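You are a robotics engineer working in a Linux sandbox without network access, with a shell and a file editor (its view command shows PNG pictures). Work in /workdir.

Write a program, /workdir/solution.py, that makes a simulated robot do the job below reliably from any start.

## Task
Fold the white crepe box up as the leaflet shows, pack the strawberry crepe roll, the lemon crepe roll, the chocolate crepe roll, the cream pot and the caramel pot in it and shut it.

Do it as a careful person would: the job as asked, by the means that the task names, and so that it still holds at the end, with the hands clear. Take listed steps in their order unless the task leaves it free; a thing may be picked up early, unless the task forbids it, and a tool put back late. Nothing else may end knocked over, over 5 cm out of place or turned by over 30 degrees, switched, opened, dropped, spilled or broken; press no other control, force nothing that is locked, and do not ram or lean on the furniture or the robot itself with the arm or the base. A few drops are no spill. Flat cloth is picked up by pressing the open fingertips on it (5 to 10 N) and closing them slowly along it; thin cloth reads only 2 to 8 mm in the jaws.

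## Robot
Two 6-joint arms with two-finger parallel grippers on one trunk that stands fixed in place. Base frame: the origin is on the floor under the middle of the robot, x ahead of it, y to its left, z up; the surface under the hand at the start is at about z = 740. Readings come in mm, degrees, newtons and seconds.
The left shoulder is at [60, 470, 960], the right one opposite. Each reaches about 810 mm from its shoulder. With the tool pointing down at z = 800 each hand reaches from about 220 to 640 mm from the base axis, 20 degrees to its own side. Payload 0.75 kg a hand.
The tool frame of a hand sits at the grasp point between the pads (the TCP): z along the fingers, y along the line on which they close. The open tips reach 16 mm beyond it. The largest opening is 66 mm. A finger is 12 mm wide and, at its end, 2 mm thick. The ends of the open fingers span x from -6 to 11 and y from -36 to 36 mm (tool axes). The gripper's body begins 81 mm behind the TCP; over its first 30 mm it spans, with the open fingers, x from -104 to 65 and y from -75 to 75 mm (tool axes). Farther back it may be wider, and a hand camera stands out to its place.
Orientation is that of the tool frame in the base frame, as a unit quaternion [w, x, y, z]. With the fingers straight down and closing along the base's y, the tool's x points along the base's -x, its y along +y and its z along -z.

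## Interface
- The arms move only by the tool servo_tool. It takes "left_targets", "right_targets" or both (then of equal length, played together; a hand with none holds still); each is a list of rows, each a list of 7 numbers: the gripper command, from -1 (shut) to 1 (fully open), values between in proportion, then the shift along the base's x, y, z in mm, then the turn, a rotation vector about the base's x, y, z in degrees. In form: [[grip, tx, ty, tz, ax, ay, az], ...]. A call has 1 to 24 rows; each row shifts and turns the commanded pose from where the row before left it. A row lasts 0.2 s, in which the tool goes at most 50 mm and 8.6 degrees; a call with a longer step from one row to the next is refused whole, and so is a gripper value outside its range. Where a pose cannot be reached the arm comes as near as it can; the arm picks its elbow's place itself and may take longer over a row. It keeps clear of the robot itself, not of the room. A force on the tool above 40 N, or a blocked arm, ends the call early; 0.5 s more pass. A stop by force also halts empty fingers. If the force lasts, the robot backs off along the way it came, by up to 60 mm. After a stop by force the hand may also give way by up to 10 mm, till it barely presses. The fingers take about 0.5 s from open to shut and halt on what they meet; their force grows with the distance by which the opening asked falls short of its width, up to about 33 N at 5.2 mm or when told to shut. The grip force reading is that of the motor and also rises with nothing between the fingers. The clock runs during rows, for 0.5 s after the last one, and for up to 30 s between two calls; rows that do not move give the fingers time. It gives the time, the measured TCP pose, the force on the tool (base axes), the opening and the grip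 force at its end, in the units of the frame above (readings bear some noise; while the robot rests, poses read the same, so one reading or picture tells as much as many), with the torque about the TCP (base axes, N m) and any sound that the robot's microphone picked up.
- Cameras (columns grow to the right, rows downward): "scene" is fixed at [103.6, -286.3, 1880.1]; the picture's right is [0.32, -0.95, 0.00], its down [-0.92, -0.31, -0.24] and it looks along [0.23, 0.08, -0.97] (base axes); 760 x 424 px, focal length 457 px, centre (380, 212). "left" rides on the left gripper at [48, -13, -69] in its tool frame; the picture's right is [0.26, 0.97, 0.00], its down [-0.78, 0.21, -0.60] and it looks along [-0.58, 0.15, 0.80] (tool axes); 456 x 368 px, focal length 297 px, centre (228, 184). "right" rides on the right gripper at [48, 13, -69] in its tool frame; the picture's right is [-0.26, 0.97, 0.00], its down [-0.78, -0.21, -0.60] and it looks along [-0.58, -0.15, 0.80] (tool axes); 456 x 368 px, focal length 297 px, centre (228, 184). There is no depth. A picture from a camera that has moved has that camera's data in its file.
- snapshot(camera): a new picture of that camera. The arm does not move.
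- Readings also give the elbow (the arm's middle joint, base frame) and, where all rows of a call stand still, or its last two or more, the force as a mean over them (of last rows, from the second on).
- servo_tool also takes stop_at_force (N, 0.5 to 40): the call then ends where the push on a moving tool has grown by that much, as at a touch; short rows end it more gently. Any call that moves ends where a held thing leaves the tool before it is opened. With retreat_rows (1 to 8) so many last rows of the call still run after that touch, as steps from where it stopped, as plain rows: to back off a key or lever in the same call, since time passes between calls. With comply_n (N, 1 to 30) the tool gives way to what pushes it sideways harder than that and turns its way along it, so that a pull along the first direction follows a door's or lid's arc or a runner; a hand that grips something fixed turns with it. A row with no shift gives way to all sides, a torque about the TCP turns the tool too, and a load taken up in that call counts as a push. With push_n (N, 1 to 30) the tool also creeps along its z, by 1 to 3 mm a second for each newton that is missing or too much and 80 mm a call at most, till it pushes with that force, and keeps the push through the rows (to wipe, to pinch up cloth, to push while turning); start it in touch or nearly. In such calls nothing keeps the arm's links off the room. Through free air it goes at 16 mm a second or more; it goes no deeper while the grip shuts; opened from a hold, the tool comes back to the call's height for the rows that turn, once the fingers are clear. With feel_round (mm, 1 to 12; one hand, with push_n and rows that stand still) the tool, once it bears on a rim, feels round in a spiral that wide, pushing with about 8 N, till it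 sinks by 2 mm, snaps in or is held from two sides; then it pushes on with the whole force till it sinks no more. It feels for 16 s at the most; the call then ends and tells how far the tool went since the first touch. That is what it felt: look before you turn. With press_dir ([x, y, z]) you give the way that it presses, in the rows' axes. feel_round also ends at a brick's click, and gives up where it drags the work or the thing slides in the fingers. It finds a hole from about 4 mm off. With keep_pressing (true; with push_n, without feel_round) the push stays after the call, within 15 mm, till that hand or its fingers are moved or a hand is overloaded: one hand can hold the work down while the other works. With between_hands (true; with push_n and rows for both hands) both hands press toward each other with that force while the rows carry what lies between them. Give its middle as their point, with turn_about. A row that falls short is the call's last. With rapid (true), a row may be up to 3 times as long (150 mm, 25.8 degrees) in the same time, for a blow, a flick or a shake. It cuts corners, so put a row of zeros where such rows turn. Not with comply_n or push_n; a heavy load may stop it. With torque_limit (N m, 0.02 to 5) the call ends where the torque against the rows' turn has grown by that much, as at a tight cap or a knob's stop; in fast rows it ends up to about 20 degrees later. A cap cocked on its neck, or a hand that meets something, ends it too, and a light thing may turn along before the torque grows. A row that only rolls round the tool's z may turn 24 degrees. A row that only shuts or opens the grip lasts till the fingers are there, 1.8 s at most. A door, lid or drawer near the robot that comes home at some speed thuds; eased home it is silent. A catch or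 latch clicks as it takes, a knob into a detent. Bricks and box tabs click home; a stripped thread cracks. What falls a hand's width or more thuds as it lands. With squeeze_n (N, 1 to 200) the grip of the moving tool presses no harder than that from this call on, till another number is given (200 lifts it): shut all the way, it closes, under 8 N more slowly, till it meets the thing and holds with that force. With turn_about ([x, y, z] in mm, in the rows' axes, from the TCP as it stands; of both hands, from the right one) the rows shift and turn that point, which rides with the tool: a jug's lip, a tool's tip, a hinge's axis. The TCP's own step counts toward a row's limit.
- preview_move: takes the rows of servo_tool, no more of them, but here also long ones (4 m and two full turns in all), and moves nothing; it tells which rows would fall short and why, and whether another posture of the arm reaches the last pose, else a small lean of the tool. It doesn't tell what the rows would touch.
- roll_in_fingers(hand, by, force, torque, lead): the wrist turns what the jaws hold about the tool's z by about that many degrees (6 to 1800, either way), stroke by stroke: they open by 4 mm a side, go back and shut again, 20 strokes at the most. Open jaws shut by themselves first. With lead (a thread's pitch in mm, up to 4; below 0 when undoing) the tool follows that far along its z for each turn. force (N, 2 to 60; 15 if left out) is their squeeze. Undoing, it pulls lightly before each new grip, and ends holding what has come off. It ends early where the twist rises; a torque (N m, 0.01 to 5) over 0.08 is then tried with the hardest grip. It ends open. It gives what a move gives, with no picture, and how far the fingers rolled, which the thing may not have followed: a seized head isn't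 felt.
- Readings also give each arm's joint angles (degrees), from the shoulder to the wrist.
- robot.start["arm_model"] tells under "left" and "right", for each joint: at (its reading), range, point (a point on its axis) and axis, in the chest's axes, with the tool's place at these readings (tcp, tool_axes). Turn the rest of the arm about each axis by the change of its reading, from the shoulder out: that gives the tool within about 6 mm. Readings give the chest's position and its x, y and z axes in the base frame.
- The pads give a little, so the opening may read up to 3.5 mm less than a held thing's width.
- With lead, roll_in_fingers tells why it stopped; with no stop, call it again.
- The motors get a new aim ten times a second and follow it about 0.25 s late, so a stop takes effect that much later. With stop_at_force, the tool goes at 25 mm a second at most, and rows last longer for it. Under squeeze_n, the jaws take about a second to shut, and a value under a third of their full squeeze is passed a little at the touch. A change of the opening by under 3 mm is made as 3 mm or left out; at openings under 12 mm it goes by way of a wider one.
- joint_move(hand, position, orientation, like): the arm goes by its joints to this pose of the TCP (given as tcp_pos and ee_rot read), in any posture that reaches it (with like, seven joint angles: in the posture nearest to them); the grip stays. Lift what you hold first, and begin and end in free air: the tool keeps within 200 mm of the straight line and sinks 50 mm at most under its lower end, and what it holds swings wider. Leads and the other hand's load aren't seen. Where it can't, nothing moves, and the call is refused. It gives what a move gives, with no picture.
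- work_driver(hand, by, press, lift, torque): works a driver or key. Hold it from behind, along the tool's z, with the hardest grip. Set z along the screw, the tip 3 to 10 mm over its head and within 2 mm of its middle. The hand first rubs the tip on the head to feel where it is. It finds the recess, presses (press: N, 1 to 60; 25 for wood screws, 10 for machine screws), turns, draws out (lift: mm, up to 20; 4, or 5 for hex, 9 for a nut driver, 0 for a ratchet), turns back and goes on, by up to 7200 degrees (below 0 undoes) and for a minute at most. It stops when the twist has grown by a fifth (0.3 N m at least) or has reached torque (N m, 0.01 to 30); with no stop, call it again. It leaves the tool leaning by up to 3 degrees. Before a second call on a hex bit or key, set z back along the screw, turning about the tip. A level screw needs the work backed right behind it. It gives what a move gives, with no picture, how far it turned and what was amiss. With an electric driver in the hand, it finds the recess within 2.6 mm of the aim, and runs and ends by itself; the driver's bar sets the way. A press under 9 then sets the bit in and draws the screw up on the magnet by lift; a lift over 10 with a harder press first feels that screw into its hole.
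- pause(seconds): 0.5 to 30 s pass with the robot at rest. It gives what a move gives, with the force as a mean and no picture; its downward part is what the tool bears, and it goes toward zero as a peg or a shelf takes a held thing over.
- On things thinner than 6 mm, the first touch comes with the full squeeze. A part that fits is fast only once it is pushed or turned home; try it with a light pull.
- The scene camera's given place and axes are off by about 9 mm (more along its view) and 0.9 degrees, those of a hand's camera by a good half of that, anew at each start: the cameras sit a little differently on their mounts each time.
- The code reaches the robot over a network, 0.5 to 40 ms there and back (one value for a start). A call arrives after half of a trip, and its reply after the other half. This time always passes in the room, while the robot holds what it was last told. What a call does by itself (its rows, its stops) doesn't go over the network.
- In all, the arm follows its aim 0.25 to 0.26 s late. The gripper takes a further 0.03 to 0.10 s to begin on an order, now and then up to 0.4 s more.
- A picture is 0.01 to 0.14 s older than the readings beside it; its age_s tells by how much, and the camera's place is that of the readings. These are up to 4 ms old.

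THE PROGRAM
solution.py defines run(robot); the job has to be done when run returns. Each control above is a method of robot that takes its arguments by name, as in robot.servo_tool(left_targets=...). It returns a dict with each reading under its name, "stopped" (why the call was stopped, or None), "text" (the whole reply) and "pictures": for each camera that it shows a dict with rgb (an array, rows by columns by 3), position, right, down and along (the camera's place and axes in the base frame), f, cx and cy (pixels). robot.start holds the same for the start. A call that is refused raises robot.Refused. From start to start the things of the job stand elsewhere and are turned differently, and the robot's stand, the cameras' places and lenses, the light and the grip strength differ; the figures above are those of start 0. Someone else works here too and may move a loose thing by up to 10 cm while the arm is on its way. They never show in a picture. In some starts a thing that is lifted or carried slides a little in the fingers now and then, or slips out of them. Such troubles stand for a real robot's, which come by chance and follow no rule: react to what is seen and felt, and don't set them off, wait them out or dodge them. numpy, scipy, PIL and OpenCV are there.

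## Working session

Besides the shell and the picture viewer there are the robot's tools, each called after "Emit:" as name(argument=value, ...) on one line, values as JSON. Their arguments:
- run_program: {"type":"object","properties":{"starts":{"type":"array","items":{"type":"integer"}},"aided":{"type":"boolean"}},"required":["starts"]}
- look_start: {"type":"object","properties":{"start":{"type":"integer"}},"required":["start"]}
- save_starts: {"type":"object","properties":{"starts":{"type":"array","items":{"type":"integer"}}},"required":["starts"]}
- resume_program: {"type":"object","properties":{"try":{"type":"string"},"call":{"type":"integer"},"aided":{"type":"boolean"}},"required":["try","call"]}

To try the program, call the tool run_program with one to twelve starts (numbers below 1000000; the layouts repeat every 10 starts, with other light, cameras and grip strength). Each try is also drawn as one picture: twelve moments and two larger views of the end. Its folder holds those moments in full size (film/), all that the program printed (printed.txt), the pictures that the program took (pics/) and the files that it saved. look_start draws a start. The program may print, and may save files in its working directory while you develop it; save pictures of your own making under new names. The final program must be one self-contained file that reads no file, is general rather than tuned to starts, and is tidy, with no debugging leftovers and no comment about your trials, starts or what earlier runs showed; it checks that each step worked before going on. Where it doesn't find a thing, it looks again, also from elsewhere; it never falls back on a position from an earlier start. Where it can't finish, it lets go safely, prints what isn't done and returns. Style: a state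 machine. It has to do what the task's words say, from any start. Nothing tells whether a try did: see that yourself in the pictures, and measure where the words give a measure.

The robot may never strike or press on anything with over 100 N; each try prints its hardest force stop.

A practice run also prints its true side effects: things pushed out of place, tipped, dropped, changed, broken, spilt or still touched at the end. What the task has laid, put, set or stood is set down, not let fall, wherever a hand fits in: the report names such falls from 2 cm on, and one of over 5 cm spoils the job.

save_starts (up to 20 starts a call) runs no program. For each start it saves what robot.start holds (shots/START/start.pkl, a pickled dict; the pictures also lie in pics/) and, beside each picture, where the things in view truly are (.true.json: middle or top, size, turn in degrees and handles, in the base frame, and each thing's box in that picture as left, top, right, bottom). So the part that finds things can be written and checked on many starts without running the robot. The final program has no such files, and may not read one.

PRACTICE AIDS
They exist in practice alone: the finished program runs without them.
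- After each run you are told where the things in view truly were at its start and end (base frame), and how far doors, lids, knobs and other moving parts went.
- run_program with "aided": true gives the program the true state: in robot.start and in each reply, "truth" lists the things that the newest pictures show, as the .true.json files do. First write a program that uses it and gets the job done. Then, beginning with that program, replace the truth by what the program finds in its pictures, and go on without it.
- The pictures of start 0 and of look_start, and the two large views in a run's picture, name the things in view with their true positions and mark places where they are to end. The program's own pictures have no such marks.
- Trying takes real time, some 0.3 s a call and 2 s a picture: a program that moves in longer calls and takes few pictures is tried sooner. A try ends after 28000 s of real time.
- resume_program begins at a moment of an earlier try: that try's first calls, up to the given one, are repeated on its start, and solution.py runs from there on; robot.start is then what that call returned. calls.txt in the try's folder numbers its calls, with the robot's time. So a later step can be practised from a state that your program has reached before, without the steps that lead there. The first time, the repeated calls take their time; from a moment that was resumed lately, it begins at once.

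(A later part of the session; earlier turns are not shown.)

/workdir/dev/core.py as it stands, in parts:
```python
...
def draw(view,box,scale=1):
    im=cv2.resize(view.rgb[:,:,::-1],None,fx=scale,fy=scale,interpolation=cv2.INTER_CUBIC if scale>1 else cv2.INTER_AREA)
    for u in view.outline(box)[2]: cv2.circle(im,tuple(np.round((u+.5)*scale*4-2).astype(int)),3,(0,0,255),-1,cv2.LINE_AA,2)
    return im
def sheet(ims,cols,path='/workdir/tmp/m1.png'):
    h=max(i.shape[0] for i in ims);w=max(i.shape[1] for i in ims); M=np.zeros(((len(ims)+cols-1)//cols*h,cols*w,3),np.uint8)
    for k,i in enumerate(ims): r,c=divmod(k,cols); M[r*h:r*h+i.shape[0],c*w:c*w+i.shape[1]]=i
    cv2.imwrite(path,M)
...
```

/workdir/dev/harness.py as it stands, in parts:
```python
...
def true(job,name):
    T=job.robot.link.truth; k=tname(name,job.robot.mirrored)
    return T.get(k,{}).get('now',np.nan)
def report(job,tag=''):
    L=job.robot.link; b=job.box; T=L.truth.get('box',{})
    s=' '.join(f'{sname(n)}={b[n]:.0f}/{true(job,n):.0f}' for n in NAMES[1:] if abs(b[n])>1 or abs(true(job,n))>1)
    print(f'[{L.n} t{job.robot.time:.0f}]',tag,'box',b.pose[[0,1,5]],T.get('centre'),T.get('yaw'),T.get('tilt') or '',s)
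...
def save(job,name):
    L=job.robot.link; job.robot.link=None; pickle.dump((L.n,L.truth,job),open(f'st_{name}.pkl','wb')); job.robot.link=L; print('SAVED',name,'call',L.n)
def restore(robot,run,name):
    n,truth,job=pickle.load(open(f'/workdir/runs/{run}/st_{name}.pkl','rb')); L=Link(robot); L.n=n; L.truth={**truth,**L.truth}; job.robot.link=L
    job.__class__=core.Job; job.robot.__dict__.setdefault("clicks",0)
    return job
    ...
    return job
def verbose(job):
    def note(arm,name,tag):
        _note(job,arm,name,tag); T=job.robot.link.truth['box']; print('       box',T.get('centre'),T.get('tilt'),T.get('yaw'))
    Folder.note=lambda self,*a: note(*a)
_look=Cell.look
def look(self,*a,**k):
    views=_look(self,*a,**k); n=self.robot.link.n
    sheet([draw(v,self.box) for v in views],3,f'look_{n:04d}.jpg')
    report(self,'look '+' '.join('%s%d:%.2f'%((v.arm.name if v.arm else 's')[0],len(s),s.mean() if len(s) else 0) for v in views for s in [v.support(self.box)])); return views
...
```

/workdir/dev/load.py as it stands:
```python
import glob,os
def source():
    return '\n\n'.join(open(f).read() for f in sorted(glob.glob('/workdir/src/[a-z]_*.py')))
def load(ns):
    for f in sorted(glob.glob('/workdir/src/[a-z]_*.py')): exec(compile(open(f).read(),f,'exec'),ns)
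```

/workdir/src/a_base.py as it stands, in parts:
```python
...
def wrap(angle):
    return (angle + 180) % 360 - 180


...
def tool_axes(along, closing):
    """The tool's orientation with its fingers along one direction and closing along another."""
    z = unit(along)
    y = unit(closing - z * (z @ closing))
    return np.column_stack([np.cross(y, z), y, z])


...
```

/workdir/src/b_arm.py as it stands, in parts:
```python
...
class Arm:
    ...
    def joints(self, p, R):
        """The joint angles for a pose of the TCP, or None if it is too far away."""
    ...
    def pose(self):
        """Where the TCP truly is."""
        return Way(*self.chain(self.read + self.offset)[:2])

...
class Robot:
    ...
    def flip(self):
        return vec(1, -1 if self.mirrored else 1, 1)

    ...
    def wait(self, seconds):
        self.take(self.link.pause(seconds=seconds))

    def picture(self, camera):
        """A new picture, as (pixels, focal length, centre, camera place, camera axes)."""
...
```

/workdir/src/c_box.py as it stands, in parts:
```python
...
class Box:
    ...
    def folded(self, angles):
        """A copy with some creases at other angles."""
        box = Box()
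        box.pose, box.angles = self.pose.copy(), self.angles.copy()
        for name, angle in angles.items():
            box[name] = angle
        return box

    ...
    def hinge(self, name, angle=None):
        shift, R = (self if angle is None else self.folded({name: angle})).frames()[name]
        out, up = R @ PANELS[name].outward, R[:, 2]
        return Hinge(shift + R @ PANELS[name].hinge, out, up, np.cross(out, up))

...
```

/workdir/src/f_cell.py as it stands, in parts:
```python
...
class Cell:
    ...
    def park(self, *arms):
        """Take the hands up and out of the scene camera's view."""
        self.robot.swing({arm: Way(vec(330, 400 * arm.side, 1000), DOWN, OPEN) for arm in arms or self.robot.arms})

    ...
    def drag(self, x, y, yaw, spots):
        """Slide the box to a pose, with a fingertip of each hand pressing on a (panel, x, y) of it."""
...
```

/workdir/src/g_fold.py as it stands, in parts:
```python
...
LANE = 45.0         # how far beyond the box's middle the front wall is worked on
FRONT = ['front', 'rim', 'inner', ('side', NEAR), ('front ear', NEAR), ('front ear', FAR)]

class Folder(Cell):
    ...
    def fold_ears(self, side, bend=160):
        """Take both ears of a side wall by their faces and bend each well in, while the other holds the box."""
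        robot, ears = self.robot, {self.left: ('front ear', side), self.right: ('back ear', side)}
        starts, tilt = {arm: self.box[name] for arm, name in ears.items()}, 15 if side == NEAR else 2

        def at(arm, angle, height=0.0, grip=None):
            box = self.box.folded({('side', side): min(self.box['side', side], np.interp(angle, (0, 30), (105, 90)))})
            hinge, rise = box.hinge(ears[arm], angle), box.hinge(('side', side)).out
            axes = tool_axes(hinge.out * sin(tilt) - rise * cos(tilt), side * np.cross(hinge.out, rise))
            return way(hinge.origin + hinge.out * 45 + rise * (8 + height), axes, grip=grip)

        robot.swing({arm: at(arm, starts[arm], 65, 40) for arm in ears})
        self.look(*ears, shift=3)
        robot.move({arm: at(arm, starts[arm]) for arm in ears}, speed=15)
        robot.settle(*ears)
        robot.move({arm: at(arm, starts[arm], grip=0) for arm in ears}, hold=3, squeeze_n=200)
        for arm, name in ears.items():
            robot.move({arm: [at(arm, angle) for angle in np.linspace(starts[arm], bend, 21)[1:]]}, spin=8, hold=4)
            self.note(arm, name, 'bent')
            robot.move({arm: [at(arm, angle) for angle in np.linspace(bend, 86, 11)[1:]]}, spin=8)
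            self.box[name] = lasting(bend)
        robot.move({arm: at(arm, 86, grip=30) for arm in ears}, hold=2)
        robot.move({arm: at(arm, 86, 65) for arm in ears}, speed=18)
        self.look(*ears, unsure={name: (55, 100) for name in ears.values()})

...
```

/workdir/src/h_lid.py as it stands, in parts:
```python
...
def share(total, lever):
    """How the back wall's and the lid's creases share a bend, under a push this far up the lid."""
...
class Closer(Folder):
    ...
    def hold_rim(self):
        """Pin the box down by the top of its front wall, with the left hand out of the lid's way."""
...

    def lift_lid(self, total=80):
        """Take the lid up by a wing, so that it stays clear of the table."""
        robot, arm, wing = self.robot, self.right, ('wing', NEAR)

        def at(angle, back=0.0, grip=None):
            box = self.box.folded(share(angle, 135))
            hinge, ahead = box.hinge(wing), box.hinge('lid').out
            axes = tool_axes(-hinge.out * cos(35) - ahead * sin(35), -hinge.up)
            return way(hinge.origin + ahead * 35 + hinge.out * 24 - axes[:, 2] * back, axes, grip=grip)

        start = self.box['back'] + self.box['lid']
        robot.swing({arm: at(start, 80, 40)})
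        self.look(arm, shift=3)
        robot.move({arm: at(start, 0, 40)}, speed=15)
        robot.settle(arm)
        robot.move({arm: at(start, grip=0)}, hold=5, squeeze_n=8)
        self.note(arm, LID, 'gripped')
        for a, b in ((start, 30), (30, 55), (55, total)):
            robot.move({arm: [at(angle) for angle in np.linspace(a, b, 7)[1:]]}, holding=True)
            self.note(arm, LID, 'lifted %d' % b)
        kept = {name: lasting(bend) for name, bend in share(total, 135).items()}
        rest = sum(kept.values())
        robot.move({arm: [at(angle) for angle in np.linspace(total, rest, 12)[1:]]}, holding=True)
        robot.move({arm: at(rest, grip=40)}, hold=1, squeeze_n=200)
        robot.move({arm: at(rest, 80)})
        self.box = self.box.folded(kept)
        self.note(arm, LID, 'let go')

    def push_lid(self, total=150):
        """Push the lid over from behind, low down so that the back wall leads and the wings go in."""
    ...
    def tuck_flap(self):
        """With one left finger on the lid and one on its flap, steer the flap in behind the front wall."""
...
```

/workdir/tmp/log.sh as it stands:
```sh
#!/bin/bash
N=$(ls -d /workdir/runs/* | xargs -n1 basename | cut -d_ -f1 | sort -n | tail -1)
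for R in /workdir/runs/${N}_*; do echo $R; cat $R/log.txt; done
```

```bash
cd /workdir; tmp/log.sh | cut -c1-200
```

```text
/workdir/runs/097_start3
[585 t992] look s316:0.67 box [372.4  22.   -1. ] [375.0, 26.0, 742.0] 178.0  front=89/90 rim=81/80 inner=98/99 flap=70/66 sN=87/89 feN=90/90 beN=85/85 wN=92/95 sF=98/89 feF=90/90 beF=85/82 wF=101/96
[587 t995] look l37:0.69 box [375.6  20.5  -0.1] [375.0, 26.0, 742.0] 178.0  front=89/90 rim=81/80 inner=98/99 flap=70/66 sN=87/89 feN=90/90 beN=85/85 wN=92/95 sF=96/89 feF=90/90 beF=84/82 wF=98/96
[590] rim l at [373.9 125.3 796.9] err [-1.9  0.3 -0.6] F [-2.5  4.1 26.6] ex [ -3.6   3.7 -24.9] op 0.0
       box [376.0, 26.0, 741.0] 0 178.0
[592 t1003] look r163:0.64 box [377.9  23.4  -1.5] [376.0, 25.0, 741.0] 178.0  front=89/90 rim=81/80 inner=99/99 flap=70/66 sN=86/89 feN=90/91 beN=86/85 wN=98/95 sF=96/89 feF=90/90 beF=84/82 wF=98/96
[595] gripped r at [ 277.8 -268.9  765. ] err [ 1.5  0.1 -0.4] F [-4.6  0.3  2.6] ex [  2.3   4.  -11.6] op 2.6 back=-0.0 lid=-0.0 flap=65.9 wN=97.6 wF=95.8
       box [376.0, 25.0, 741.0] 0 178.0
[596] lifted 30 r at [ 278.5 -236.6  846.9] err [ 1.3 -1.1 -1.9] F [-4.4 -5.1 -1.4] ex [-4.5 -3.2  4.3] op 2.6 back=-0.0 lid=12.7 flap=65.9 wN=97.6 wF=95.8
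       box [376.0, 25.0, 742.0] 0 178.0
[597] lifted 55 r at [ 279.7 -183.7  897.1] err [ 1.1 -1.5  0.4] F [-6.3 -8.8 -0.9] ex [-2.1 -1.3  6.3] op 2.6 back=-0.0 lid=17.3 flap=65.9 wN=98.0 wF=95.8
       box [376.0, 25.0, 741.0] 0 178.0
Traceback (most recent call last):
  File "/workdir/dev/harness.py", line 63, in run
    try: f(robot)
         ~^^^^^^^
  File "solution.py", line 9, in run
    j.hold_rim(); j.lift_lid(); save(j,'lifted')
                  ~~~~~~~~~~^^
  File "/workdir/src/h_lid.py", line 47, in lift_lid
    robot.move({arm: [at(angle) for angle in np.linspace(a, b, 7)[1:]]}, holding=True)
    ~~~~~~~~~~^^^^^^^^^^^^^^^^^^^^^^^^^^^^^^^^^^^^^^^^^^^^^^^^^^^^^^^^^^^^^^^^^^^^^^^^
  File "/workdir/src/b_arm.py", line 236, in move
    raise Trouble(f'the {self.outer(arm.name)} arm does not reach {b.p.round()}')
core.Trouble: the right arm does not reach [ 283. -103.  929.]
```

```bash
cd /workdir; cat > tmp/t1.py <<'E'
import sys; sys.path.insert(0,'/workdir/dev')
from core import *
R=Arm('right')
for x,y in ((353,26),(376,25),(400,60),(400,100)):
  b=Box(x,y,0); b['wing',NEAR]=96; b['flap']=66
  for angle in (0,55,70,80):
    box=b.folded(share(angle,135)); hinge, ahead = box.hinge(('wing',NEAR)), box.hinge('lid').out
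    axes = tool_axes(-hinge.out * cos(35) - ahead * sin(35), -hinge.up)
    w=way(hinge.origin + ahead * 35 + hinge.out * 24, axes)
    box=b.folded(share(angle,200)); h=box.hinge('flap')
    v=way(h.origin+h.out*25,tool_axes(-h.out,h.up))
    print(x,y,angle,R.joints(w.p,w.R).round(),'|',v.p.round(),R.joints(v.p,v.R).round(), share(angle,200))
E
python3 tmp/t1.py
```

```text
353 26 0 [  20.   17.  146.   78.   36. -140.] | [ 356. -353.  779.] [  7.  19. 132.  46.  34. -33.] {'back': np.float64(0.0), 'lid': np.float64(0.0)}
353 26 55 [ 59.  18.  97.  -6.  85. -25.] | [ 356. -220.  972.] [ 50.  22.  82. -20. 100.  51.] {'back': np.float64(32.8727524828018), 'lid': np.float64(22.127247517198196)}
353 26 70 [ 64.  33.  74. -10. 106. -21.] | [ 356. -161.  996.] [ 57.  41.  52. -29. 125.  48.] {'back': np.float64(40.88077011031878), 'lid': np.float64(29.119229889681222)}Traceback (most recent call last):
  File "/workdir/tmp/t1.py", line 12, in <module>
    print(x,y,angle,R.joints(w.p,w.R).round(),'|',v.p.round(),R.joints(v.p,v.R).round(), share(angle,200))
                                                              ^^^^^^^^^^^^^^^^^^^^^^^
AttributeError: 'NoneType' object has no attribute 'round'
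```

```bash
cd /workdir; cat > tmp/t1.py <<'E'
import sys; sys.path.insert(0,'/workdir/dev')
from core import *
R=Arm('right')
f=lambda w:(lambda q: None if q is None else q.round())(R.joints(w.p,w.R))
for x,y in ((353,26),(376,25),(400,60),(380,-20)):
 for lead in (35,10):
  b=Box(x,y,0); b['wing',NEAR]=96; b['flap']=66
  for angle in (0,70,80):
    box=b.folded(share(angle,135)); hinge, ahead = box.hinge(('wing',NEAR)), box.hinge('lid').out
    axes = tool_axes(-hinge.out * cos(lead) - ahead * sin(lead), -hinge.up)
    w=way(hinge.origin + ahead * 35 + hinge.out * 24, axes)
    print(x,y,lead,angle,f(w))
E
python3 tmp/t1.py
```

```text
353 26 35 0 [  20.   17.  146.   78.   36. -140.]
353 26 35 70 [ 64.  33.  74. -10. 106. -21.]
353 26 35 80 [ 67.  46.  55. -14. 123. -20.]
353 26 10 0 [ 37.  13. 137.  23.  30. -73.]
353 26 10 70 [ 67.  51.  55. -19. 131. -24.]
353 26 10 80 [ 68.  68.  27. -30. 151. -34.]
376 25 35 0 [  18.   19.  142.   72.   37. -136.]
376 25 35 70 [ 62.  35.  70. -12. 107. -23.]
376 25 35 80 [ 65.  49.  50. -16. 124. -24.]
376 25 10 0 [ 34.  16. 133.  22.  33. -74.]
376 25 10 70 [ 65.  54.  50. -22. 133. -27.]
376 25 10 80 None
400 60 35 0 [  23.   22.  135.   71.   36. -128.]
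400 60 35 70 [ 61.  45.  52. -13. 115. -26.]
400 60 35 80 None
400 60 10 0 [ 37.  20. 124.  20.  36. -69.]
400 60 10 70 None
400 60 10 80 None
380 -20 35 0 [   8.   18.  143.   65.   40. -139.]
380 -20 35 70 [ 59.  28.  83. -13. 102. -25.]
380 -20 35 80 [ 62.  39.  68. -16. 116. -24.]
380 -20 10 0 [ 26.  13. 137.  22.  32. -83.]
380 -20 10 70 [ 62.  44.  68. -22. 124. -26.]
380 -20 10 80 [ 64.  56.  52. -28. 138. -30.]
```

```bash
cd /workdir; sed -i 's/def lift_lid(self, total=80)/def lift_lid(self, total=74)/' src/h_lid.py; cat > solution.py <<'E'
import sys; sys.path.insert(0,'/workdir/dev')
from harness import *
@experiment
def run(robot):
    j=restore(robot,'096_start3','ready'); r=j.robot; L,R=r.arms; box=j.box
    for n,v in {'front':89.5,'rim':81,'inner':98,('side',1):89,('side',-1):89,('front ear',1):90,('front ear',-1):90,('back ear',1):83,('back ear',-1):85}.items(): j.box[n]=v
    j.drag(365,0,0,{L:('base',0,10),R:('lid',0,-260)}); j.park(); j.look('scene',shift=10)
    verbose(j)
    j.hold_rim(); j.lift_lid(); save(j,'lifted')
    j.push_lid(); save(j,'pushed')
    r.picture('scene'); r.picture('left')
    j.tuck_flap()
    j.park(); r.wait(10); r.picture('scene'); report(j,'end')
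E
```

```text
(no output)
```

Emit:
resume_program(try="096_start3", call=577, aided=true)

```text
start 3: the program ran to its end; ended at 1035 s after 32 calls; force stops 1, the hardest at 40 N; side effects: takeaway roll is still touched; takeaway lid is still touched; picture: runs/098_start3/film.png
truly, at the start (base frame, mm): white crepe box middle [446.0, 94.0, 741.0], turned -174.0 degrees; strawberry crepe roll middle [510.0, 460.0, 750.0], turned 2.0 degrees; white crepe box inside top [446.0, 93.0, 743.0], turned -174.0 degrees; lemon crepe roll middle [376.0, 347.0, 750.0], turned 18.0 degrees; chocolate crepe roll middle [641.0, -338.0, 750.0], turned 161.0 degrees; cream pot middle [482.0, -394.0, 750.0], turned 10.0 degrees; caramel pot middle [545.0, -498.0, 750.0], turned -169.0 degrees; white crepe box right side middle [319.0, 81.0, 741.0], turned to 0.0 degrees (shut 90.0, open 0.0); white crepe box right back ear middle [332.0, -51.0, 741.0], turned to 0.0 degrees (shut 90.0, open 0.0); white crepe box right lid wing middle [356.0, -181.0, 741.0], turned to 0.0 degrees (shut 90.0, open 0.0); white crepe box right front ear middle [305.0, 213.0, 741.0], turned to -0.0 degrees (shut 90.0, open 0.0); white crepe box back wall middle [460.0, -38.0, 741.0], turned to -0.0 degrees (shut 90.0, open 0.0); white crepe box front wall middle [433.0, 227.0, 741.0], turned to -0.0 degrees (shut 90.0, open 0.0); white crepe box lid middle [473.0, -166.0, 741.0], turned to 0.0 degrees (shut 90.0, open 0.0); white crepe box wall top middle [430.0, 257.0, 741.0], turned to -0.0 degrees (shut 90.0, open 0.0); white crepe box inner wall middle [427.0, 286.0, 741.0], turned to 0.0 degrees (shut 90.0, open 0.0)
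truly, at the end (base frame, mm): white crepe box middle [376.0, 18.0, 741.0], turned 177.0 degrees; strawberry crepe roll middle [510.0, 460.0, 750.0], turned 2.0 degrees; white crepe box inside top [376.0, 17.0, 743.0], turned 177.0 degrees; lemon crepe roll middle [366.0, 381.0, 750.0], turned 0.0 degrees; chocolate crepe roll middle [641.0, -338.0, 750.0], turned 161.0 degrees; cream pot middle [488.0, -395.0, 750.0], turned 8.0 degrees; caramel pot middle [545.0, -498.0, 750.0], turned -169.0 degrees; white crepe box wall top middle [382.0, 121.0, 795.0], turned to 80.7 degrees (shut 90.0, open 0.0); white crepe box lid flap middle [362.0, -206.0, 958.0], turned to 66.7 degrees (shut 90.0, open 0.0); white crepe box front wall middle [382.0, 124.0, 768.0], turned to 90.5 degrees (shut 90.0, open 0.0); white crepe box inner wall middle [382.0, 117.0, 769.0], turned to 98.4 degrees (shut 90.0, open 0.0); white crepe box lid middle [364.0, -180.0, 849.0], turned to 49.7 degrees (shut 90.0, open 0.0); white crepe box right lid wing middle [269.0, -157.0, 861.0], turned to 91.4 degrees (shut 90.0, open 0.0); white crepe box left lid wing middle [460.0, -168.0, 861.0], turned to 95.7 degrees (shut 90.0, open 0.0); white crepe box right side middle [274.0, 24.0, 768.0], turned to 88.8 degrees (shut 90.0, open 0.0); white crepe box left side middle [478.0, 12.0, 768.0], turned to 88.8 degrees (shut 90.0, open 0.0)
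truly, parts that move: white crepe box right side turns from 90 (shut) to 0 (open) degrees: 0 at the start, 0 to 88.8 on the way, 88.8 at the end; white crepe box right back ear turns from 90 (shut) to 0 (open) degrees: 0 at the start, 0 to 86 on the way, 85.9 at the end; white crepe box right lid wing turns from 90 (shut) to 0 (open) degrees: 0 at the start, 0 to 94.8 on the way, 91.4 at the end; white crepe box right front ear turns from 90 (shut) to 0 (open) degrees: -0 at the start, -0 to -0 on the way, -0 at the end; white crepe box back wall turns from 90 (shut) to 0 (open) degrees: -0 at the start, -0 to -0 on the way, 0 at the end; white crepe box front wall turns from 90 (shut) to 0 (open) degrees: -0 at the start, -0 to 90.6 on the way, 90.5 at the end; white crepe box lid turns from 90 (shut) to 0 (open) degrees: 0 at the start, 0 to 50.2 on the way, 49.7 at the end; white crepe box wall top turns from 90 (shut) to 0 (open) degrees: -0 at the start, -0 to 80.7 on the way, 80.7 at the end
ABORTED
```

```bash
cd /workdir; tmp/log.sh | cut -c1-200
```

```text
/workdir/runs/098_start3
[585 t992] look s316:0.69 box [365.5   6.4  -0.9] [369.0, 11.0, 741.0] 178.0  front=90/90 rim=81/80 inner=98/99 flap=70/66 sN=88/89 feN=90/90 beN=85/85 wN=87/95 sF=97/89 feF=90/90 beF=84/82 wF=101/96
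[587 t995] look l35:0.58 box [370.8   6.6  -0.6] [369.0, 11.0, 741.0] 178.0  front=90/90 rim=81/80 inner=98/99 flap=70/66 sN=88/89 feN=90/90 beN=85/85 wN=87/95 sF=94/89 feF=90/90 beF=85/82 wF=97/96
[592] rim l at [367.8 110.3 797.1] err [-4.1 -0.8 -0.4] F [-3.3  3.9 25.4] ex [ -0.9   2.4 -19.5] op 0.0
       box [370.0, 10.0, 741.0] 0 178.0
[594 t1005] look r156:0.57 box [377.6  10.   -1.5] [370.0, 10.0, 741.0] 178.0  front=89/90 rim=81/80 inner=98/99 flap=70/66 sN=87/89 feN=90/90 beN=85/85 wN=91/95 sF=94/89 feF=90/90 beF=85/82 wF=97/96
[598] gripped r at [ 273.1 -283.6  765.2] err [ 0.1 -1.3 -0.4] F [-3.  -3.3  3.2] ex [ 11.5  14.3 -27. ] op 2.6 back=0.0 lid=-0.0 flap=65.9 wN=91.5 wF=95.7
       box [371.0, 10.0, 741.0] 0 179.0
[599] lifted 30 r at [ 272.2 -250.2  849. ] err [-1.7 -1.5 -0.1] F [-5.4 -5.4 -1.5] ex [-1.5 -0.5 -2.2] op 2.6 back=0.0 lid=12.8 flap=65.9 wN=90.5 wF=95.7
       box [371.0, 10.0, 742.0] 0 179.0
[600] lifted 55 r at [ 273.7 -197.4  896.1] err [-1.6 -2.1 -0.7] F [-6.  -7.8  0.4] ex [-1.3 -1.2 10.8] op 2.6 back=0.0 lid=21.3 flap=65.9 wN=91.9 wF=95.7
       box [371.0, 10.0, 742.0] 0 179.0
[601] lifted 74 r at [ 274.7 -147.   917.3] err [-1.9 -1.7  1. ] F [ -5.1 -10.9  -1.4] ex [-1.5 -2.3 11.9] op 2.6 back=0.0 lid=25.2 flap=65.9 wN=92.2 wF=95.7
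       box [371.0, 10.0, 742.0] 0 179.0
[604] let go r at [ 272.2 -271.4  917.3] err [-2.1 -0.3  1.9] F [-1.   0.6 -4.8] ex [ 2.4  2.  -7.2] op 40.6 back=0.0 lid=5.7 flap=65.9 wN=91.5 wF=95.7
       box [371.0, 10.0, 741.0] 0 179.0
SAVED lifted call 604
[608] under r at [ 350.1 -330.3  814.1] err [ 1.4 -4.5 -4.1] F [  1.7 -23.7  10.3] ex [-1.3  3.2  0.6] op 0.0 back=0.0 lid=21.3 flap=66.8 wN=91.4 wF=95.7
       box [377.0, 19.0, 741.0] 0 177.0
!! 609 ['stopped in row 17 (right hand): the force on the tool passed its limit at 40 N (the readings are from after the stop); the commanded pose is now the measured on']
rkdir/dev/harness.py", line 63, in run
    try: f(robot)
         ~^^^^^^^
  File "solution.py", line 10, in run
    j.push_lid(); save(j,'pushed')
    ~~~~~~~~~~^^
  File "/workdir/src/h_lid.py", line 75, in push_lid
    robot.move({arm: [at(angle) for angle in np.linspace(a, b, 7)]}, speed=12)
    ~~~~~~~~~~^^^^^^^^^^^^^^^^^^^^^^^^^^^^^^^^^^^^^^^^^^^^^^^^^^^^^^^^^^^^^^^^
  File "/workdir/src/b_arm.py", line 238, in move
    self.play({arm: path + path[-1:] * hold for arm, path in steps.items()}, **options)
    ~~~~~~~~~^^^^^^^^^^^^^^^^^^^^^^^^^^^^^^^^^^^^^^^^^^^^^^^^^^^^^^^^^^^^^^^^^^^^^^^^^^
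  File "/workdir/src/b_arm.py", line 212, in play
    raise Trouble(f'the move was stopped: {why}')
core.Trouble: the move was stopped: stopped in row 17 (right hand): the force on the tool passed its limit at 40 N (the readings are from after the stop); the commanded pose is now the measured one
```

View /workdir/runs/098_start3/film.png

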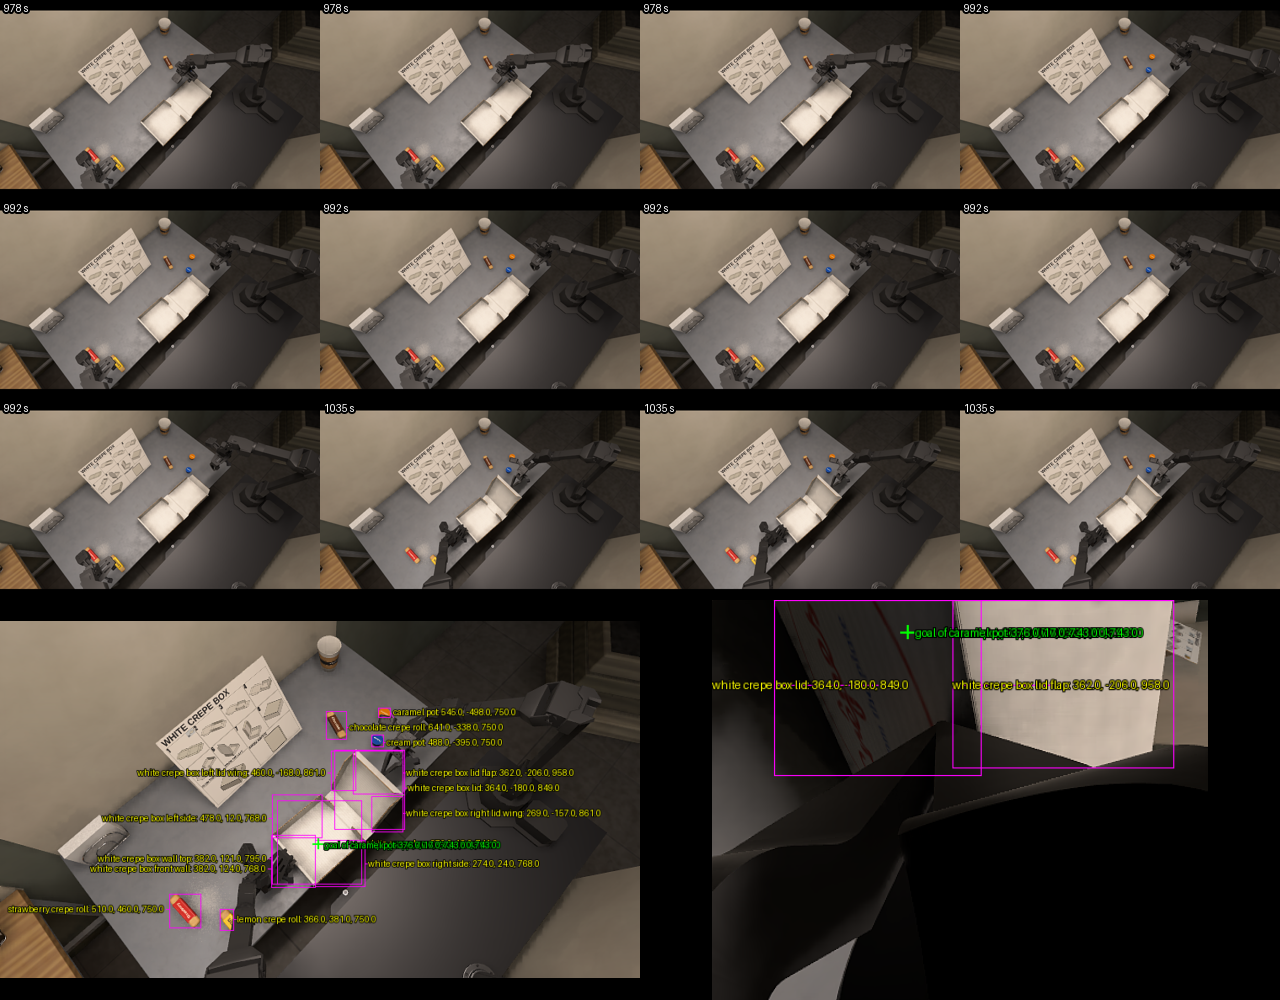

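```bash
cd /workdir; cat runs/087_start3/log.txt | grep -v "^   " | cut -c1-200 | head -50; ls runs/087_start3 runs/098_start3
```

```text
[579 t1003] look l42:0.63 box [352.8  23.    1.7] [353.0, 26.0, 742.0] -180.0  front=91/90 rim=83/80 inner=102/99 flap=103/103 sN=85/89 feN=90/90 beN=90/85 wN=94/95 sF=90/89 feF=93/90 beF=89/82 wF=100
[584] rim l at [350.3 126.3 796.8] err [ 0.6 -1.2 -0.7] F [-2.7  5.  23.7] ex [ -3.5   4.8 -13.3] op 0.0
[586 t1011] look r206:0.63 box [356.   25.5   0.5] [353.0, 25.0, 741.0] -180.0  front=91/90 rim=84/80 inner=102/99 flap=104/103 sN=86/89 feN=90/91 beN=91/85 wN=98/95 sF=88/89 feF=93/90 beF=89/82 wF=10
[590] gripped r at [ 261.9 -271.6  764.4] err [-2.8 -1.3 -1. ] F [2.3 0.8 2. ] ex [ 1.7  3.1 -7.7] op 2.6 back=-0.0 lid=-0.4 flap=102.8 wN=97.2 wF=97.5
[591] lifted 30 r at [ 262.6 -238.6  847. ] err [-1.8 -1.8 -1.9] F [-5.7 -5.6  0.1] ex [-0.8  0.  -3.5] op 2.6 back=-0.0 lid=14.1 flap=102.8 wN=98.1 wF=97.5
[592] lifted 55 r at [ 262.6 -185.6  893.8] err [-1.2 -2.1 -2.9] F [-6.2 -8.5  0. ] ex [-1.5 -1.8 11.4] op 2.6 back=-0.0 lid=27.1 flap=102.8 wN=97.9 wF=97.5
[593] lifted 80 r at [ 262.2 -116.7  920.2] err [-1.1  0.2  1.1] F [ -6.7 -12.9  -0.4] ex [1.3 2.2 5.3] op 2.6 back=-0.0 lid=28.3 flap=102.8 wN=97.8 wF=97.5
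[596] let go r at [ 271.4 -247.1  923.3] err [-1.8  1.7 -0.7] F [ 0.5  0.8 -5.5] ex [-2.9 -4.5  2.7] op 40.3 back=-0.0 lid=8.1 flap=102.8 wN=95.3 wF=97.5
[597 t1029] look s273:0.65 box [354.5  23.7  -0.1] [353.0, 24.0, 741.0] -180.0  front=93/90 rim=84/80 inner=102/99 back=13/-0 lid=8/8 flap=105/103 sN=85/89 feN=90/91 beN=93/85 wN=97/95 sF=90/89 feF=93
SAVED lifted call 597
[601] under r at [ 333.2 -317.9  798.7] err [-0.9  0.4 -0.9] F [ 2.6 -0.4  3.6] ex [-3.9 -2.2  3.5] op 0.0 back=-0.0 lid=8.0 flap=102.7 wN=95.3 wF=97.4
[602] pushed 60 r at [ 335.1 -205.   903.7] err [ 0.9 -0.3 -0.5] F [-6.2 -3.2  0.9] ex [-2.5 -2.   1.3] op 0.0 back=-0.0 lid=23.0 flap=102.7 wN=95.3 wF=97.4
[603] pushed 95 r at [ 337.5 -103.6  844.3] err [ 3.1 -1.7  1.2] F [-6.4 -5.5  2.9] ex [ 0.9  3.1 -2.5] op 0.0 back=66.7 lid=26.8 flap=102.7 wN=95.2 wF=97.4
[604] pushed 120 r at [337.7 -66.8 842.3] err [ 3.2 -1.2  0.8] F [-6.1 -6.1  2.9] ex [-3.5 -3.6  1.9] op 0.0 back=88.2 lid=25.2 flap=102.7 wN=95.2 wF=97.4
[605] pushed 135 r at [338.2 -51.7 834.7] err [ 3.8 -3.2  0.5] F [-6.5 -7.8  3.7] ex [-2.8 -2.   2.7] op 0.0 back=90.5 lid=39.5 flap=102.7 wN=95.2 wF=97.4
[606] pushed 150 r at [338.5 -41.5 825.5] err [ 4.1 -2.   1.5] F [-5.1 -7.6  3.6] ex [-0.8  1.1 -3.8] op 0.0 back=90.5 lid=54.1 flap=102.7 wN=95.2 wF=97.4
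[607] pushed 165 r at [337.   22.3 828.7] err [ 2.5 -2.1  0.8] F [-6.4 -8.8  2.4] ex [-0.7  0.4 -1.9] op 0.0 back=90.5 lid=72.0 flap=102.6 wN=95.2 wF=97.3
[608] pushed 176 r at [335.9  74.4 814.3] err [ 1.3 -1.2  4.7] F [-6.4 -9.7  2.5] ex [ 2.4  5.6 -5.6] op 0.0 back=90.5 lid=82.7 flap=102.6 wN=95.2 wF=97.3
[609] pressed 6 r at [336.1  77.7 795.7] err [ 1.5  0.5 -0.8] F [1.3 2.1 4.6] ex [-4.1 -7.7 -1.8] op 0.0 back=90.5 lid=89.5 flap=102.6 wN=95.2 wF=97.3
[610] pressed 12 r at [334.5  75.4 789.5] err [-0.1 -1.8 -7. ] F [1.9 1.1 6.5] ex [-2.9 -5.2 -8.4] op 0.0 back=90.5 lid=91.8 flap=102.6 wN=95.2 wF=97.3
[611] pressed 20 r at [334.6  75.3 789.1] err [ 0.1 -1.9 -7.4] F [-1.6 -3.5 14.2] ex [ -3.4  -6.3 -13.3] op 0.0 back=90.5 lid=91.9 flap=102.6 wN=95.2 wF=97.3
[612] off r at [333.2  77.5 854.1] err [-1.4  0.2 -2.4] F [ 0.5  0.7 -4.5] ex [-1.3 -3.2  2.9] op 0.0 back=90.5 lid=74.6 flap=102.5 wN=95.2 wF=97.3
[615 t1066] look s335:0.44 box [358.6  18.6   2.5] [353.0, 23.0, 741.0] -180.0  front=93/90 rim=84/80 inner=102/99 back=14/82 lid=8/59 flap=105/102 sN=84/90 feN=89/90 beN=92/89 wN=97/95 sF=90/89 feF=9
[616] end r at [ 326.8 -402.1  985.9] err [-0.7 -2.1  1.9] F [ 4.9  1.5 -0.4] ex [ 2.1  1.7 -2.7] op 65.9 back=81.9 lid=58.8 flap=102.5 wN=95.2 wF=97.3
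runs/087_start3:
calls.txt
film
film.png
log.txt
look_0579.jpg
look_0586.jpg
look_0597.jpg
look_0615.jpg
pics
printed.txt
solution.py
st_lifted.pkl

runs/098_start3:
calls.txt
film
film.png
log.txt
look_0585.jpg
look_0587.jpg
look_0594.jpg
pics
printed.txt
solution.py
st_lifted.pkl
```

```bash
cd /workdir; cat dev/core.py; python3 - <<'E'
from PIL import Image
fs=['runs/098_start3/look_0585.jpg','runs/098_start3/look_0587.jpg','runs/098_start3/look_0594.jpg','runs/096_start3/look_0566.jpg']
ims=[Image.open(f) for f in fs]; print([i.size for i in ims])
a=ims[0].crop((400,150,1300,650)) if ims[0].size[0]>1300 else ims[0]
W=Image.new('RGB',(1830,1480))
for k,i in enumerate([a]+[i.crop((0,0,912,736)) for i in ims[1:]]): W.paste(i,(k%2*915,k//2*740))
W.resize((1464,1184)).save('tmp/m1.png')
E
```

```text
import sys; sys.path.insert(0,'/workdir/dev')
import load as _l; _l.load(globals())
import pickle,time
np.set_printoptions(precision=1,suppress=True,linewidth=200)
def draw(view,box,scale=1):
    im=cv2.resize(view.rgb[:,:,::-1],None,fx=scale,fy=scale,interpolation=cv2.INTER_CUBIC if scale>1 else cv2.INTER_AREA)
    for u in view.outline(box)[2]: cv2.circle(im,tuple(np.round((u+.5)*scale*4-2).astype(int)),3,(0,0,255),-1,cv2.LINE_AA,2)
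    return im
def sheet(ims,cols,path='/workdir/tmp/m1.png'):
    h=max(i.shape[0] for i in ims);w=max(i.shape[1] for i in ims); M=np.zeros(((len(ims)+cols-1)//cols*h,cols*w,3),np.uint8)
    for k,i in enumerate(ims): r,c=divmod(k,cols); M[r*h:r*h+i.shape[0],c*w:c*w+i.shape[1]]=i
    cv2.imwrite(path,M)
class Fake:
    def __init__(s,start): s.start=start; s.pictures=start['pictures']
    def snapshot(s,camera): return {'pictures':s.pictures}
def cloud(parts):
    out=[]
    for solid,o,A in parts:
        c=solid.corners; P=np.vstack([c]+[(c[i]*(1-t)+c[k]*t)[None] for i in range(len(c)) for k in range(i) for t in (.25,.5,.75)])
        out.append(P@A.T+o)
    return np.vstack(out)
def gap(pa,pb):
    ca,cb=cloud(pa),cloud(pb)
    return min(min(s.distance((cb-o)@A).min() for s,o,A in pa),min(s.distance((ca-o)@A).min() for s,o,A in pb))
[(2280, 424), (1368, 368), (1368, 368), (1368, 368)]
```

View /workdir/tmp/m1.png

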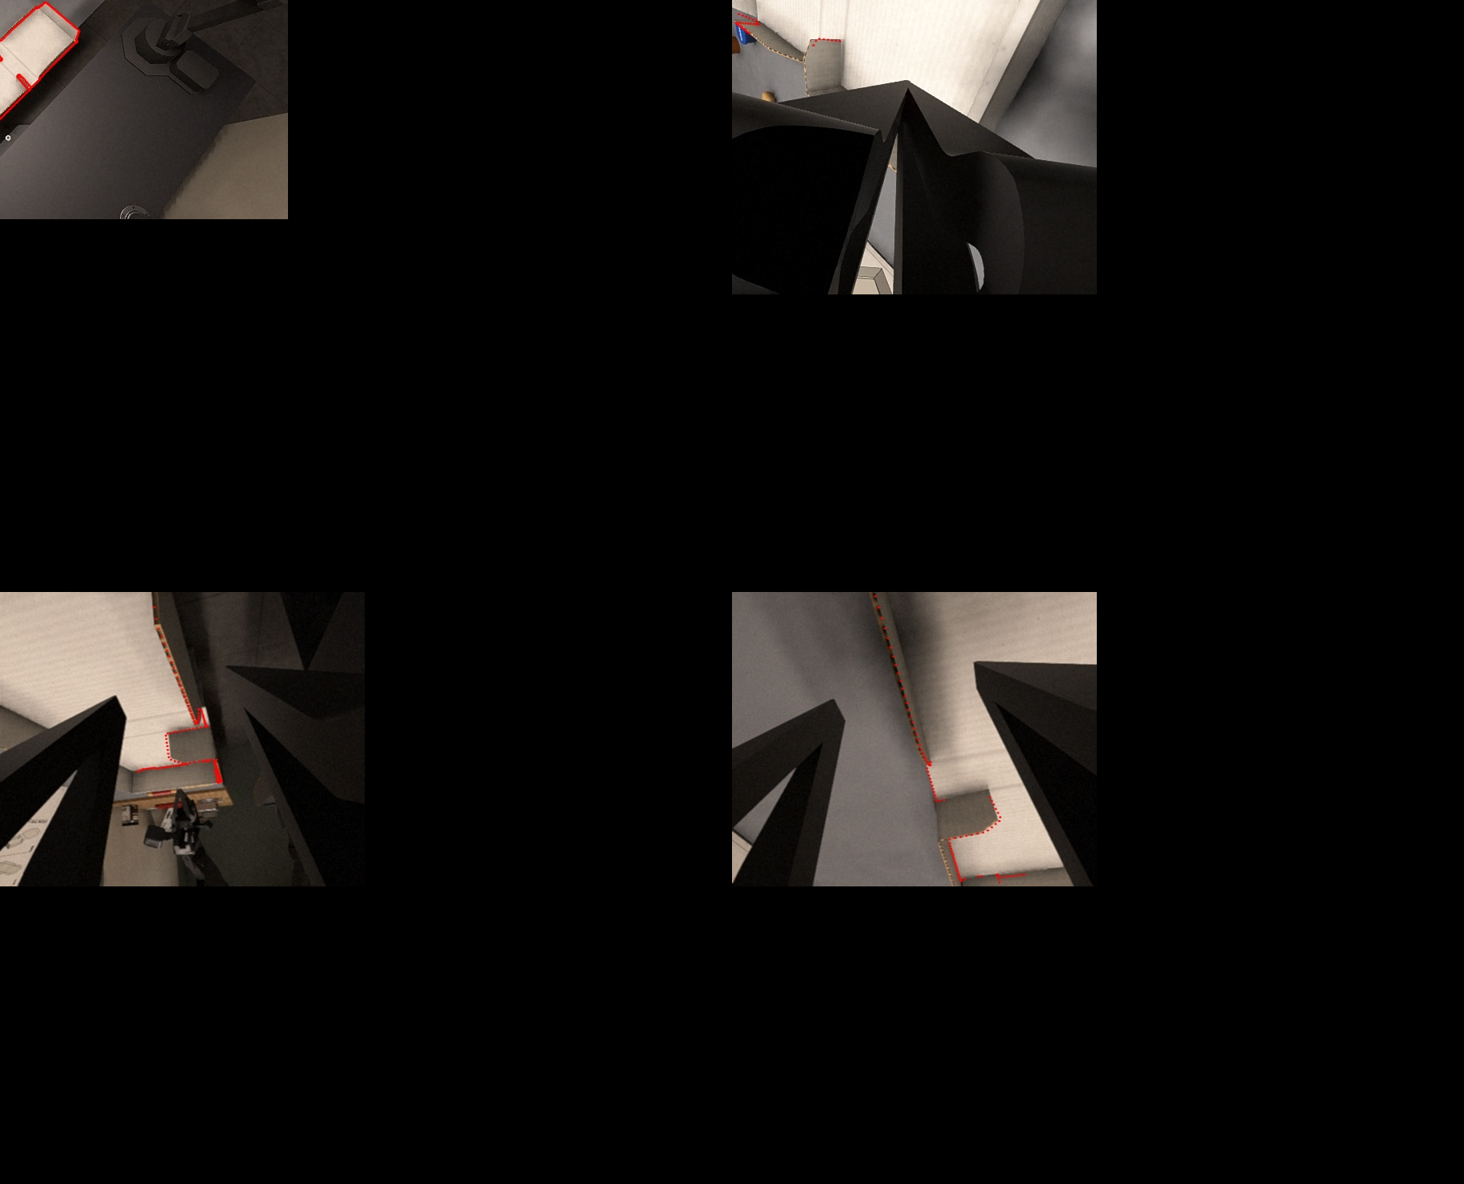

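```bash
cd /workdir; python3 - <<'E'
s=open('dev/harness.py').read()
s=s.replace('''    views=_look(self,*a,**k); n=self.robot.link.n
''','''    prior=self.box.folded({}); views=_look(self,*a,**k); n=self.robot.link.n
    T=self.robot.link.truth
    if 'box' in T: pickle.dump(dict(views=views,prior=prior,args=k,truth=truebox(self),post=self.box.folded({})),open(f'look_{n:04d}.pkl','wb'))
''')
s=s.replace("def verbose(job):",'''def truebox(job):
    r=job.robot; T=r.link.truth; b=job.box.folded({})
    for n in NAMES[1:]:
        if np.isfinite(true(job,n)): b[n]=true(job,n)
    c=T['box']['centre']; b.pose[:2]=c[0],c[1]*r.flip()[1]; b.pose[5]=wrap((T['box']['yaw']+180)*r.flip()[1]+(180 if r.mirrored else 0))
    return b
def verbose(job):''')
s=s.replace("sheet([draw(v,self.box) for v in views],3,","sheet([draw(v,self.box) for v in views],len(views),")
open('dev/harness.py','w').write(s)
E
cat > solution.py <<'E'
import sys; sys.path.insert(0,'/workdir/dev')
from harness import *
@experiment
def run(robot):
    j=restore(robot,'098_start3','lifted'); r=j.robot; L,R=r.arms; box=j.box
    verbose(j)
    j.park(R); j.look('scene'); j.box=truebox(j); report(j,'truth')
    j.push_lid(); save(j,'pushed')
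    r.picture('scene'); r.picture('left')
    j.tuck_flap()
    j.park(); r.wait(10); r.picture('scene'); report(j,'end')
E
```

```text
(no output)
```

Emit:
resume_program(try="098_start3", call=604, aided=true)

```text
start 3: the program ran to its end; ended at 1089 s after 31 calls; force stops 0; side effects: none; picture: runs/099_start3/film.png
truly, at the start (base frame, mm): white crepe box middle [446.0, 94.0, 741.0], turned -174.0 degrees; strawberry crepe roll middle [510.0, 460.0, 750.0], turned 2.0 degrees; white crepe box inside top [446.0, 93.0, 743.0], turned -174.0 degrees; lemon crepe roll middle [376.0, 347.0, 750.0], turned 18.0 degrees; chocolate crepe roll middle [641.0, -338.0, 750.0], turned 161.0 degrees; cream pot middle [482.0, -394.0, 750.0], turned 10.0 degrees; caramel pot middle [545.0, -498.0, 750.0], turned -169.0 degrees; white crepe box right side middle [319.0, 81.0, 741.0], turned to 0.0 degrees (shut 90.0, open 0.0); white crepe box right back ear middle [332.0, -51.0, 741.0], turned to 0.0 degrees (shut 90.0, open 0.0); white crepe box right lid wing middle [356.0, -181.0, 741.0], turned to 0.0 degrees (shut 90.0, open 0.0); white crepe box right front ear middle [305.0, 213.0, 741.0], turned to -0.0 degrees (shut 90.0, open 0.0); white crepe box back wall middle [460.0, -38.0, 741.0], turned to -0.0 degrees (shut 90.0, open 0.0); white crepe box front wall middle [433.0, 227.0, 741.0], turned to -0.0 degrees (shut 90.0, open 0.0); white crepe box lid middle [473.0, -166.0, 741.0], turned to 0.0 degrees (shut 90.0, open 0.0); white crepe box wall top middle [430.0, 257.0, 741.0], turned to -0.0 degrees (shut 90.0, open 0.0); white crepe box inner wall middle [427.0, 286.0, 741.0], turned to 0.0 degrees (shut 90.0, open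 0.0)
truly, at the end (base frame, mm): white crepe box middle [370.0, 15.0, 741.0], turned 179.0 degrees; strawberry crepe roll middle [510.0, 460.0, 750.0], turned 2.0 degrees; white crepe box inside top [370.0, 13.0, 743.0], turned 179.0 degrees; lemon crepe roll middle [366.0, 381.0, 750.0], turned 0.0 degrees; chocolate crepe roll middle [641.0, -338.0, 750.0], turned 161.0 degrees; cream pot middle [488.0, -395.0, 750.0], turned 8.0 degrees; caramel pot middle [545.0, -498.0, 750.0], turned -169.0 degrees; white crepe box wall top middle [371.0, 118.0, 795.0], turned to 80.2 degrees (shut 90.0, open 0.0); white crepe box front wall middle [371.0, 121.0, 768.0], turned to 89.6 degrees (shut 90.0, open 0.0); white crepe box inner wall middle [371.0, 114.0, 770.0], turned to 98.9 degrees (shut 90.0, open 0.0); white crepe box lid flap middle [371.0, 110.0, 766.0], turned to 85.9 degrees (shut 90.0, open 0.0); white crepe box back wall middle [368.0, -93.0, 768.0], turned to 87.9 degrees (shut 90.0, open 0.0); white crepe box left back ear middle [441.0, -90.0, 768.0], turned to 89.9 degrees (shut 90.0, open 0.0); white crepe box lid middle [370.0, 8.0, 791.0], turned to 94.0 degrees (shut 90.0, open 0.0)
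truly, parts that move: white crepe box right side turns from 90 (shut) to 0 (open) degrees: 0 at the start, 0 to 88.8 on the way, 88.8 at the end; white crepe box right back ear turns from 90 (shut) to 0 (open) degrees: 0 at the start, 0 to 90.1 on the way, 90.1 at the end; white crepe box right lid wing turns from 90 (shut) to 0 (open) degrees: 0 at the start, 0 to 94.8 on the way, 91.4 at the end; white crepe box right front ear turns from 90 (shut) to 0 (open) degrees: -0 at the start, -0 to -0 on the way, -0 at the end; white crepe box back wall turns from 90 (shut) to 0 (open) degrees: -0 at the start, -0 to 90.5 on the way, 87.9 at the end; white crepe box front wall turns from 90 (shut) to 0 (open) degrees: -0 at the start, -0 to 90.5 on the way, 89.6 at the end; white crepe box lid turns from 90 (shut) to 0 (open) degrees: 0 at the start, 0 to 94.2 on the way, 94 at the end; white crepe box wall top turns from 90 (shut) to 0 (open) degrees: -0 at the start, -0 to 80.4 on the way, 80.2 at the end
```

```bash
cd /workdir; tmp/log.sh | cut -c1-200
```

```text
/workdir/runs/099_start3
[606 t1027] look s314:0.74 box [371.6   8.4  -1.4] [371.0, 10.0, 741.0] 179.0  front=91/90 rim=81/80 inner=98/99 back=15/10 lid=4/6 flap=69/66 sN=86/89 feN=90/90 beN=87/86 wN=86/92 sF=101/89 feF=90/90
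[606 t1027] truth box [371.  10.  -1.] [371.0, 10.0, 741.0] 179.0  front=90/90 rim=80/80 inner=99/99 back=10/10 lid=6/6 flap=66/66 sN=89/89 feN=90/90 beN=86/86 wN=92/92 sF=89/89 feF=90/90 beF=83/83 wF
[609] under r at [ 344.6 -335.5  780.7] err [-0.4 -0.2 -0.4] F [-6.3  1.4  4.2] ex [ 1.8  0.8 -0.1] op 0.0 back=9.8 lid=5.7 flap=65.9 wN=91.4 wF=95.7
       box [371.0, 10.0, 741.0] 0 179.0
[610] pushed 60 r at [ 351.1 -218.9  904.7] err [ 4.1 -1.7 -0. ] F [-5.7 -2.7  1. ] ex [-0.1  1.6  1.7] op 0.0 back=9.8 lid=20.8 flap=65.9 wN=91.4 wF=95.7
       box [371.0, 10.0, 741.0] 0 179.0
[611] pushed 95 r at [ 352.8 -117.3  851.8] err [ 4.  -2.9  1.2] F [-6.  -5.3  1.9] ex [ 1.2  3.9 -1. ] op 0.0 back=69.1 lid=22.2 flap=65.9 wN=91.4 wF=95.7
       box [371.0, 10.0, 741.0] 0 179.0
[612] pushed 120 r at [354.8 -78.2 848.4] err [ 5.3 -1.3  0.9] F [-6.3 -5.1  1.7] ex [-2.1 -0.9  3. ] op 0.0 back=90.3 lid=21.0 flap=65.9 wN=91.4 wF=95.7
       box [371.0, 10.0, 741.0] 0 179.0
[613] pushed 135 r at [355.7 -60.4 839.2] err [ 5.9 -3.2  0.1] F [-6.3 -8.9  2.1] ex [ 2.3  6.4 -2. ] op 0.0 back=90.5 lid=40.4 flap=65.9 wN=91.4 wF=95.7
       box [371.0, 10.0, 742.0] 0 179.0
[614] pushed 150 r at [356.4 -48.9 829.1] err [ 6.4 -3.4  1.9] F [-5.7 -8.   3.3] ex [ 2.5  7.  -3.6] op 0.0 back=90.5 lid=55.1 flap=65.8 wN=91.4 wF=95.7
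       box [371.0, 10.0, 741.0] 0 179.0
SAVED pushed call 614
[619] over l at [371.5  97.3 915.1] err [-1.   1.2 -2.6] F [ 9.2 -9.8  0.1] ex [ 1.7 -2.   0.7] op 57.6 back=90.5 lid=54.4 flap=65.8 wN=91.4 wF=95.7
       box [371.0, 13.0, 741.0] 0 179.0
[620] on l at [370.8  94.9 842.5] err [-1.7 -1.2 -0.3] F [1.4 0.  3.8] ex [-0.2  1.1  1.7] op 57.6 back=90.5 lid=72.1 flap=65.8 wN=91.4 wF=95.7
       box [371.0, 12.0, 741.0] 0 179.0
[625] braced r at [ 346.7 -128.7  762.5] err [-1.9 -3.7 -0.6] F [-14.9 -16.4  28.7] ex [  9.1  11.9 -20. ] op 60.2 back=90.4 lid=72.6 flap=65.8 wN=91.4 wF=95.6
       box [371.0, 12.0, 741.0] 0 179.0
[626] flap 80 l at [368.3  87.5 836.2] err [-4.1 -1.3 -1.2] F [ 6.  -6.4 -2.3] ex [-1.   1.5  2. ] op 46.4 back=89.6 lid=74.4 flap=71.4 wN=91.4 wF=95.6
       box [370.0, 4.0, 741.0] 0 179.0
[627] flap 112 l at [370.5  78.1 837.4] err [-1.8 -2.6  0.6] F [2.  1.3 4.6] ex [ 0.3 -2.5  3.9] op 33.9 back=88.8 lid=74.6 flap=104.4 wN=91.4 wF=95.6
       box [371.0, 4.0, 741.0] 0 178.0
[628] down l at [369.   82.5 809.9] err [-3.4 -2.9  0.2] F [1.2 1.4 3.8] ex [-3.1  2.5  4.5] op 34.2 back=88.6 lid=82.8 flap=104.2 wN=91.4 wF=95.6
       box [370.0, 4.0, 741.0] 0 179.0
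[629] released l at [371.   96.9 815.9] err [-1.5 -2.3  0.1] F [-5.5  6.3  1.8] ex [0.2 1.  1. ] op 51.2 back=87.0 lid=84.1 flap=91.4 wN=91.4 wF=95.6
       box [370.0, 13.0, 741.0] 0 179.0
[630] pressed l at [370.5 103.8 791.2] err [-2.1  0.3 -2.3] F [ 1.7 -2.2  4.5] ex [ 2.8 -2.7 -6.2] op 57.3 back=87.7 lid=91.9 flap=87.8 wN=91.4 wF=95.4
       box [370.0, 14.0, 741.0] 0 179.0
[631] home l at [370.  104.1 782.6] err [-2.7  0.7 -3.8] F [ 2.8 -0.4 15.1] ex [  2.6  -2.5 -11.8] op 57.3 back=87.7 lid=94.2 flap=85.7 wN=91.4 wF=95.4
       box [370.0, 14.0, 741.0] 0 179.0
[632] off l at [372.2 103.6 832.9] err [-0.4  0.2 -3.6] F [ 0.  -0.9 -5.4] ex [ 4.2 -4.8 -3.2] op 57.3 back=87.9 lid=94.0 flap=85.9 wN=91.4 wF=95.3
       box [370.0, 15.0, 741.0] 0 179.0
[635 t1089] end box [371.  10.  -1.] [370.0, 15.0, 741.0] 179.0  front=90/90 rim=80/80 inner=99/99 back=90/88 lid=60/94 flap=66/86 sN=89/89 feN=90/90 beN=86/90 wN=92/91 sF=89/90 feF=90/90 beF=83/90 wF
```

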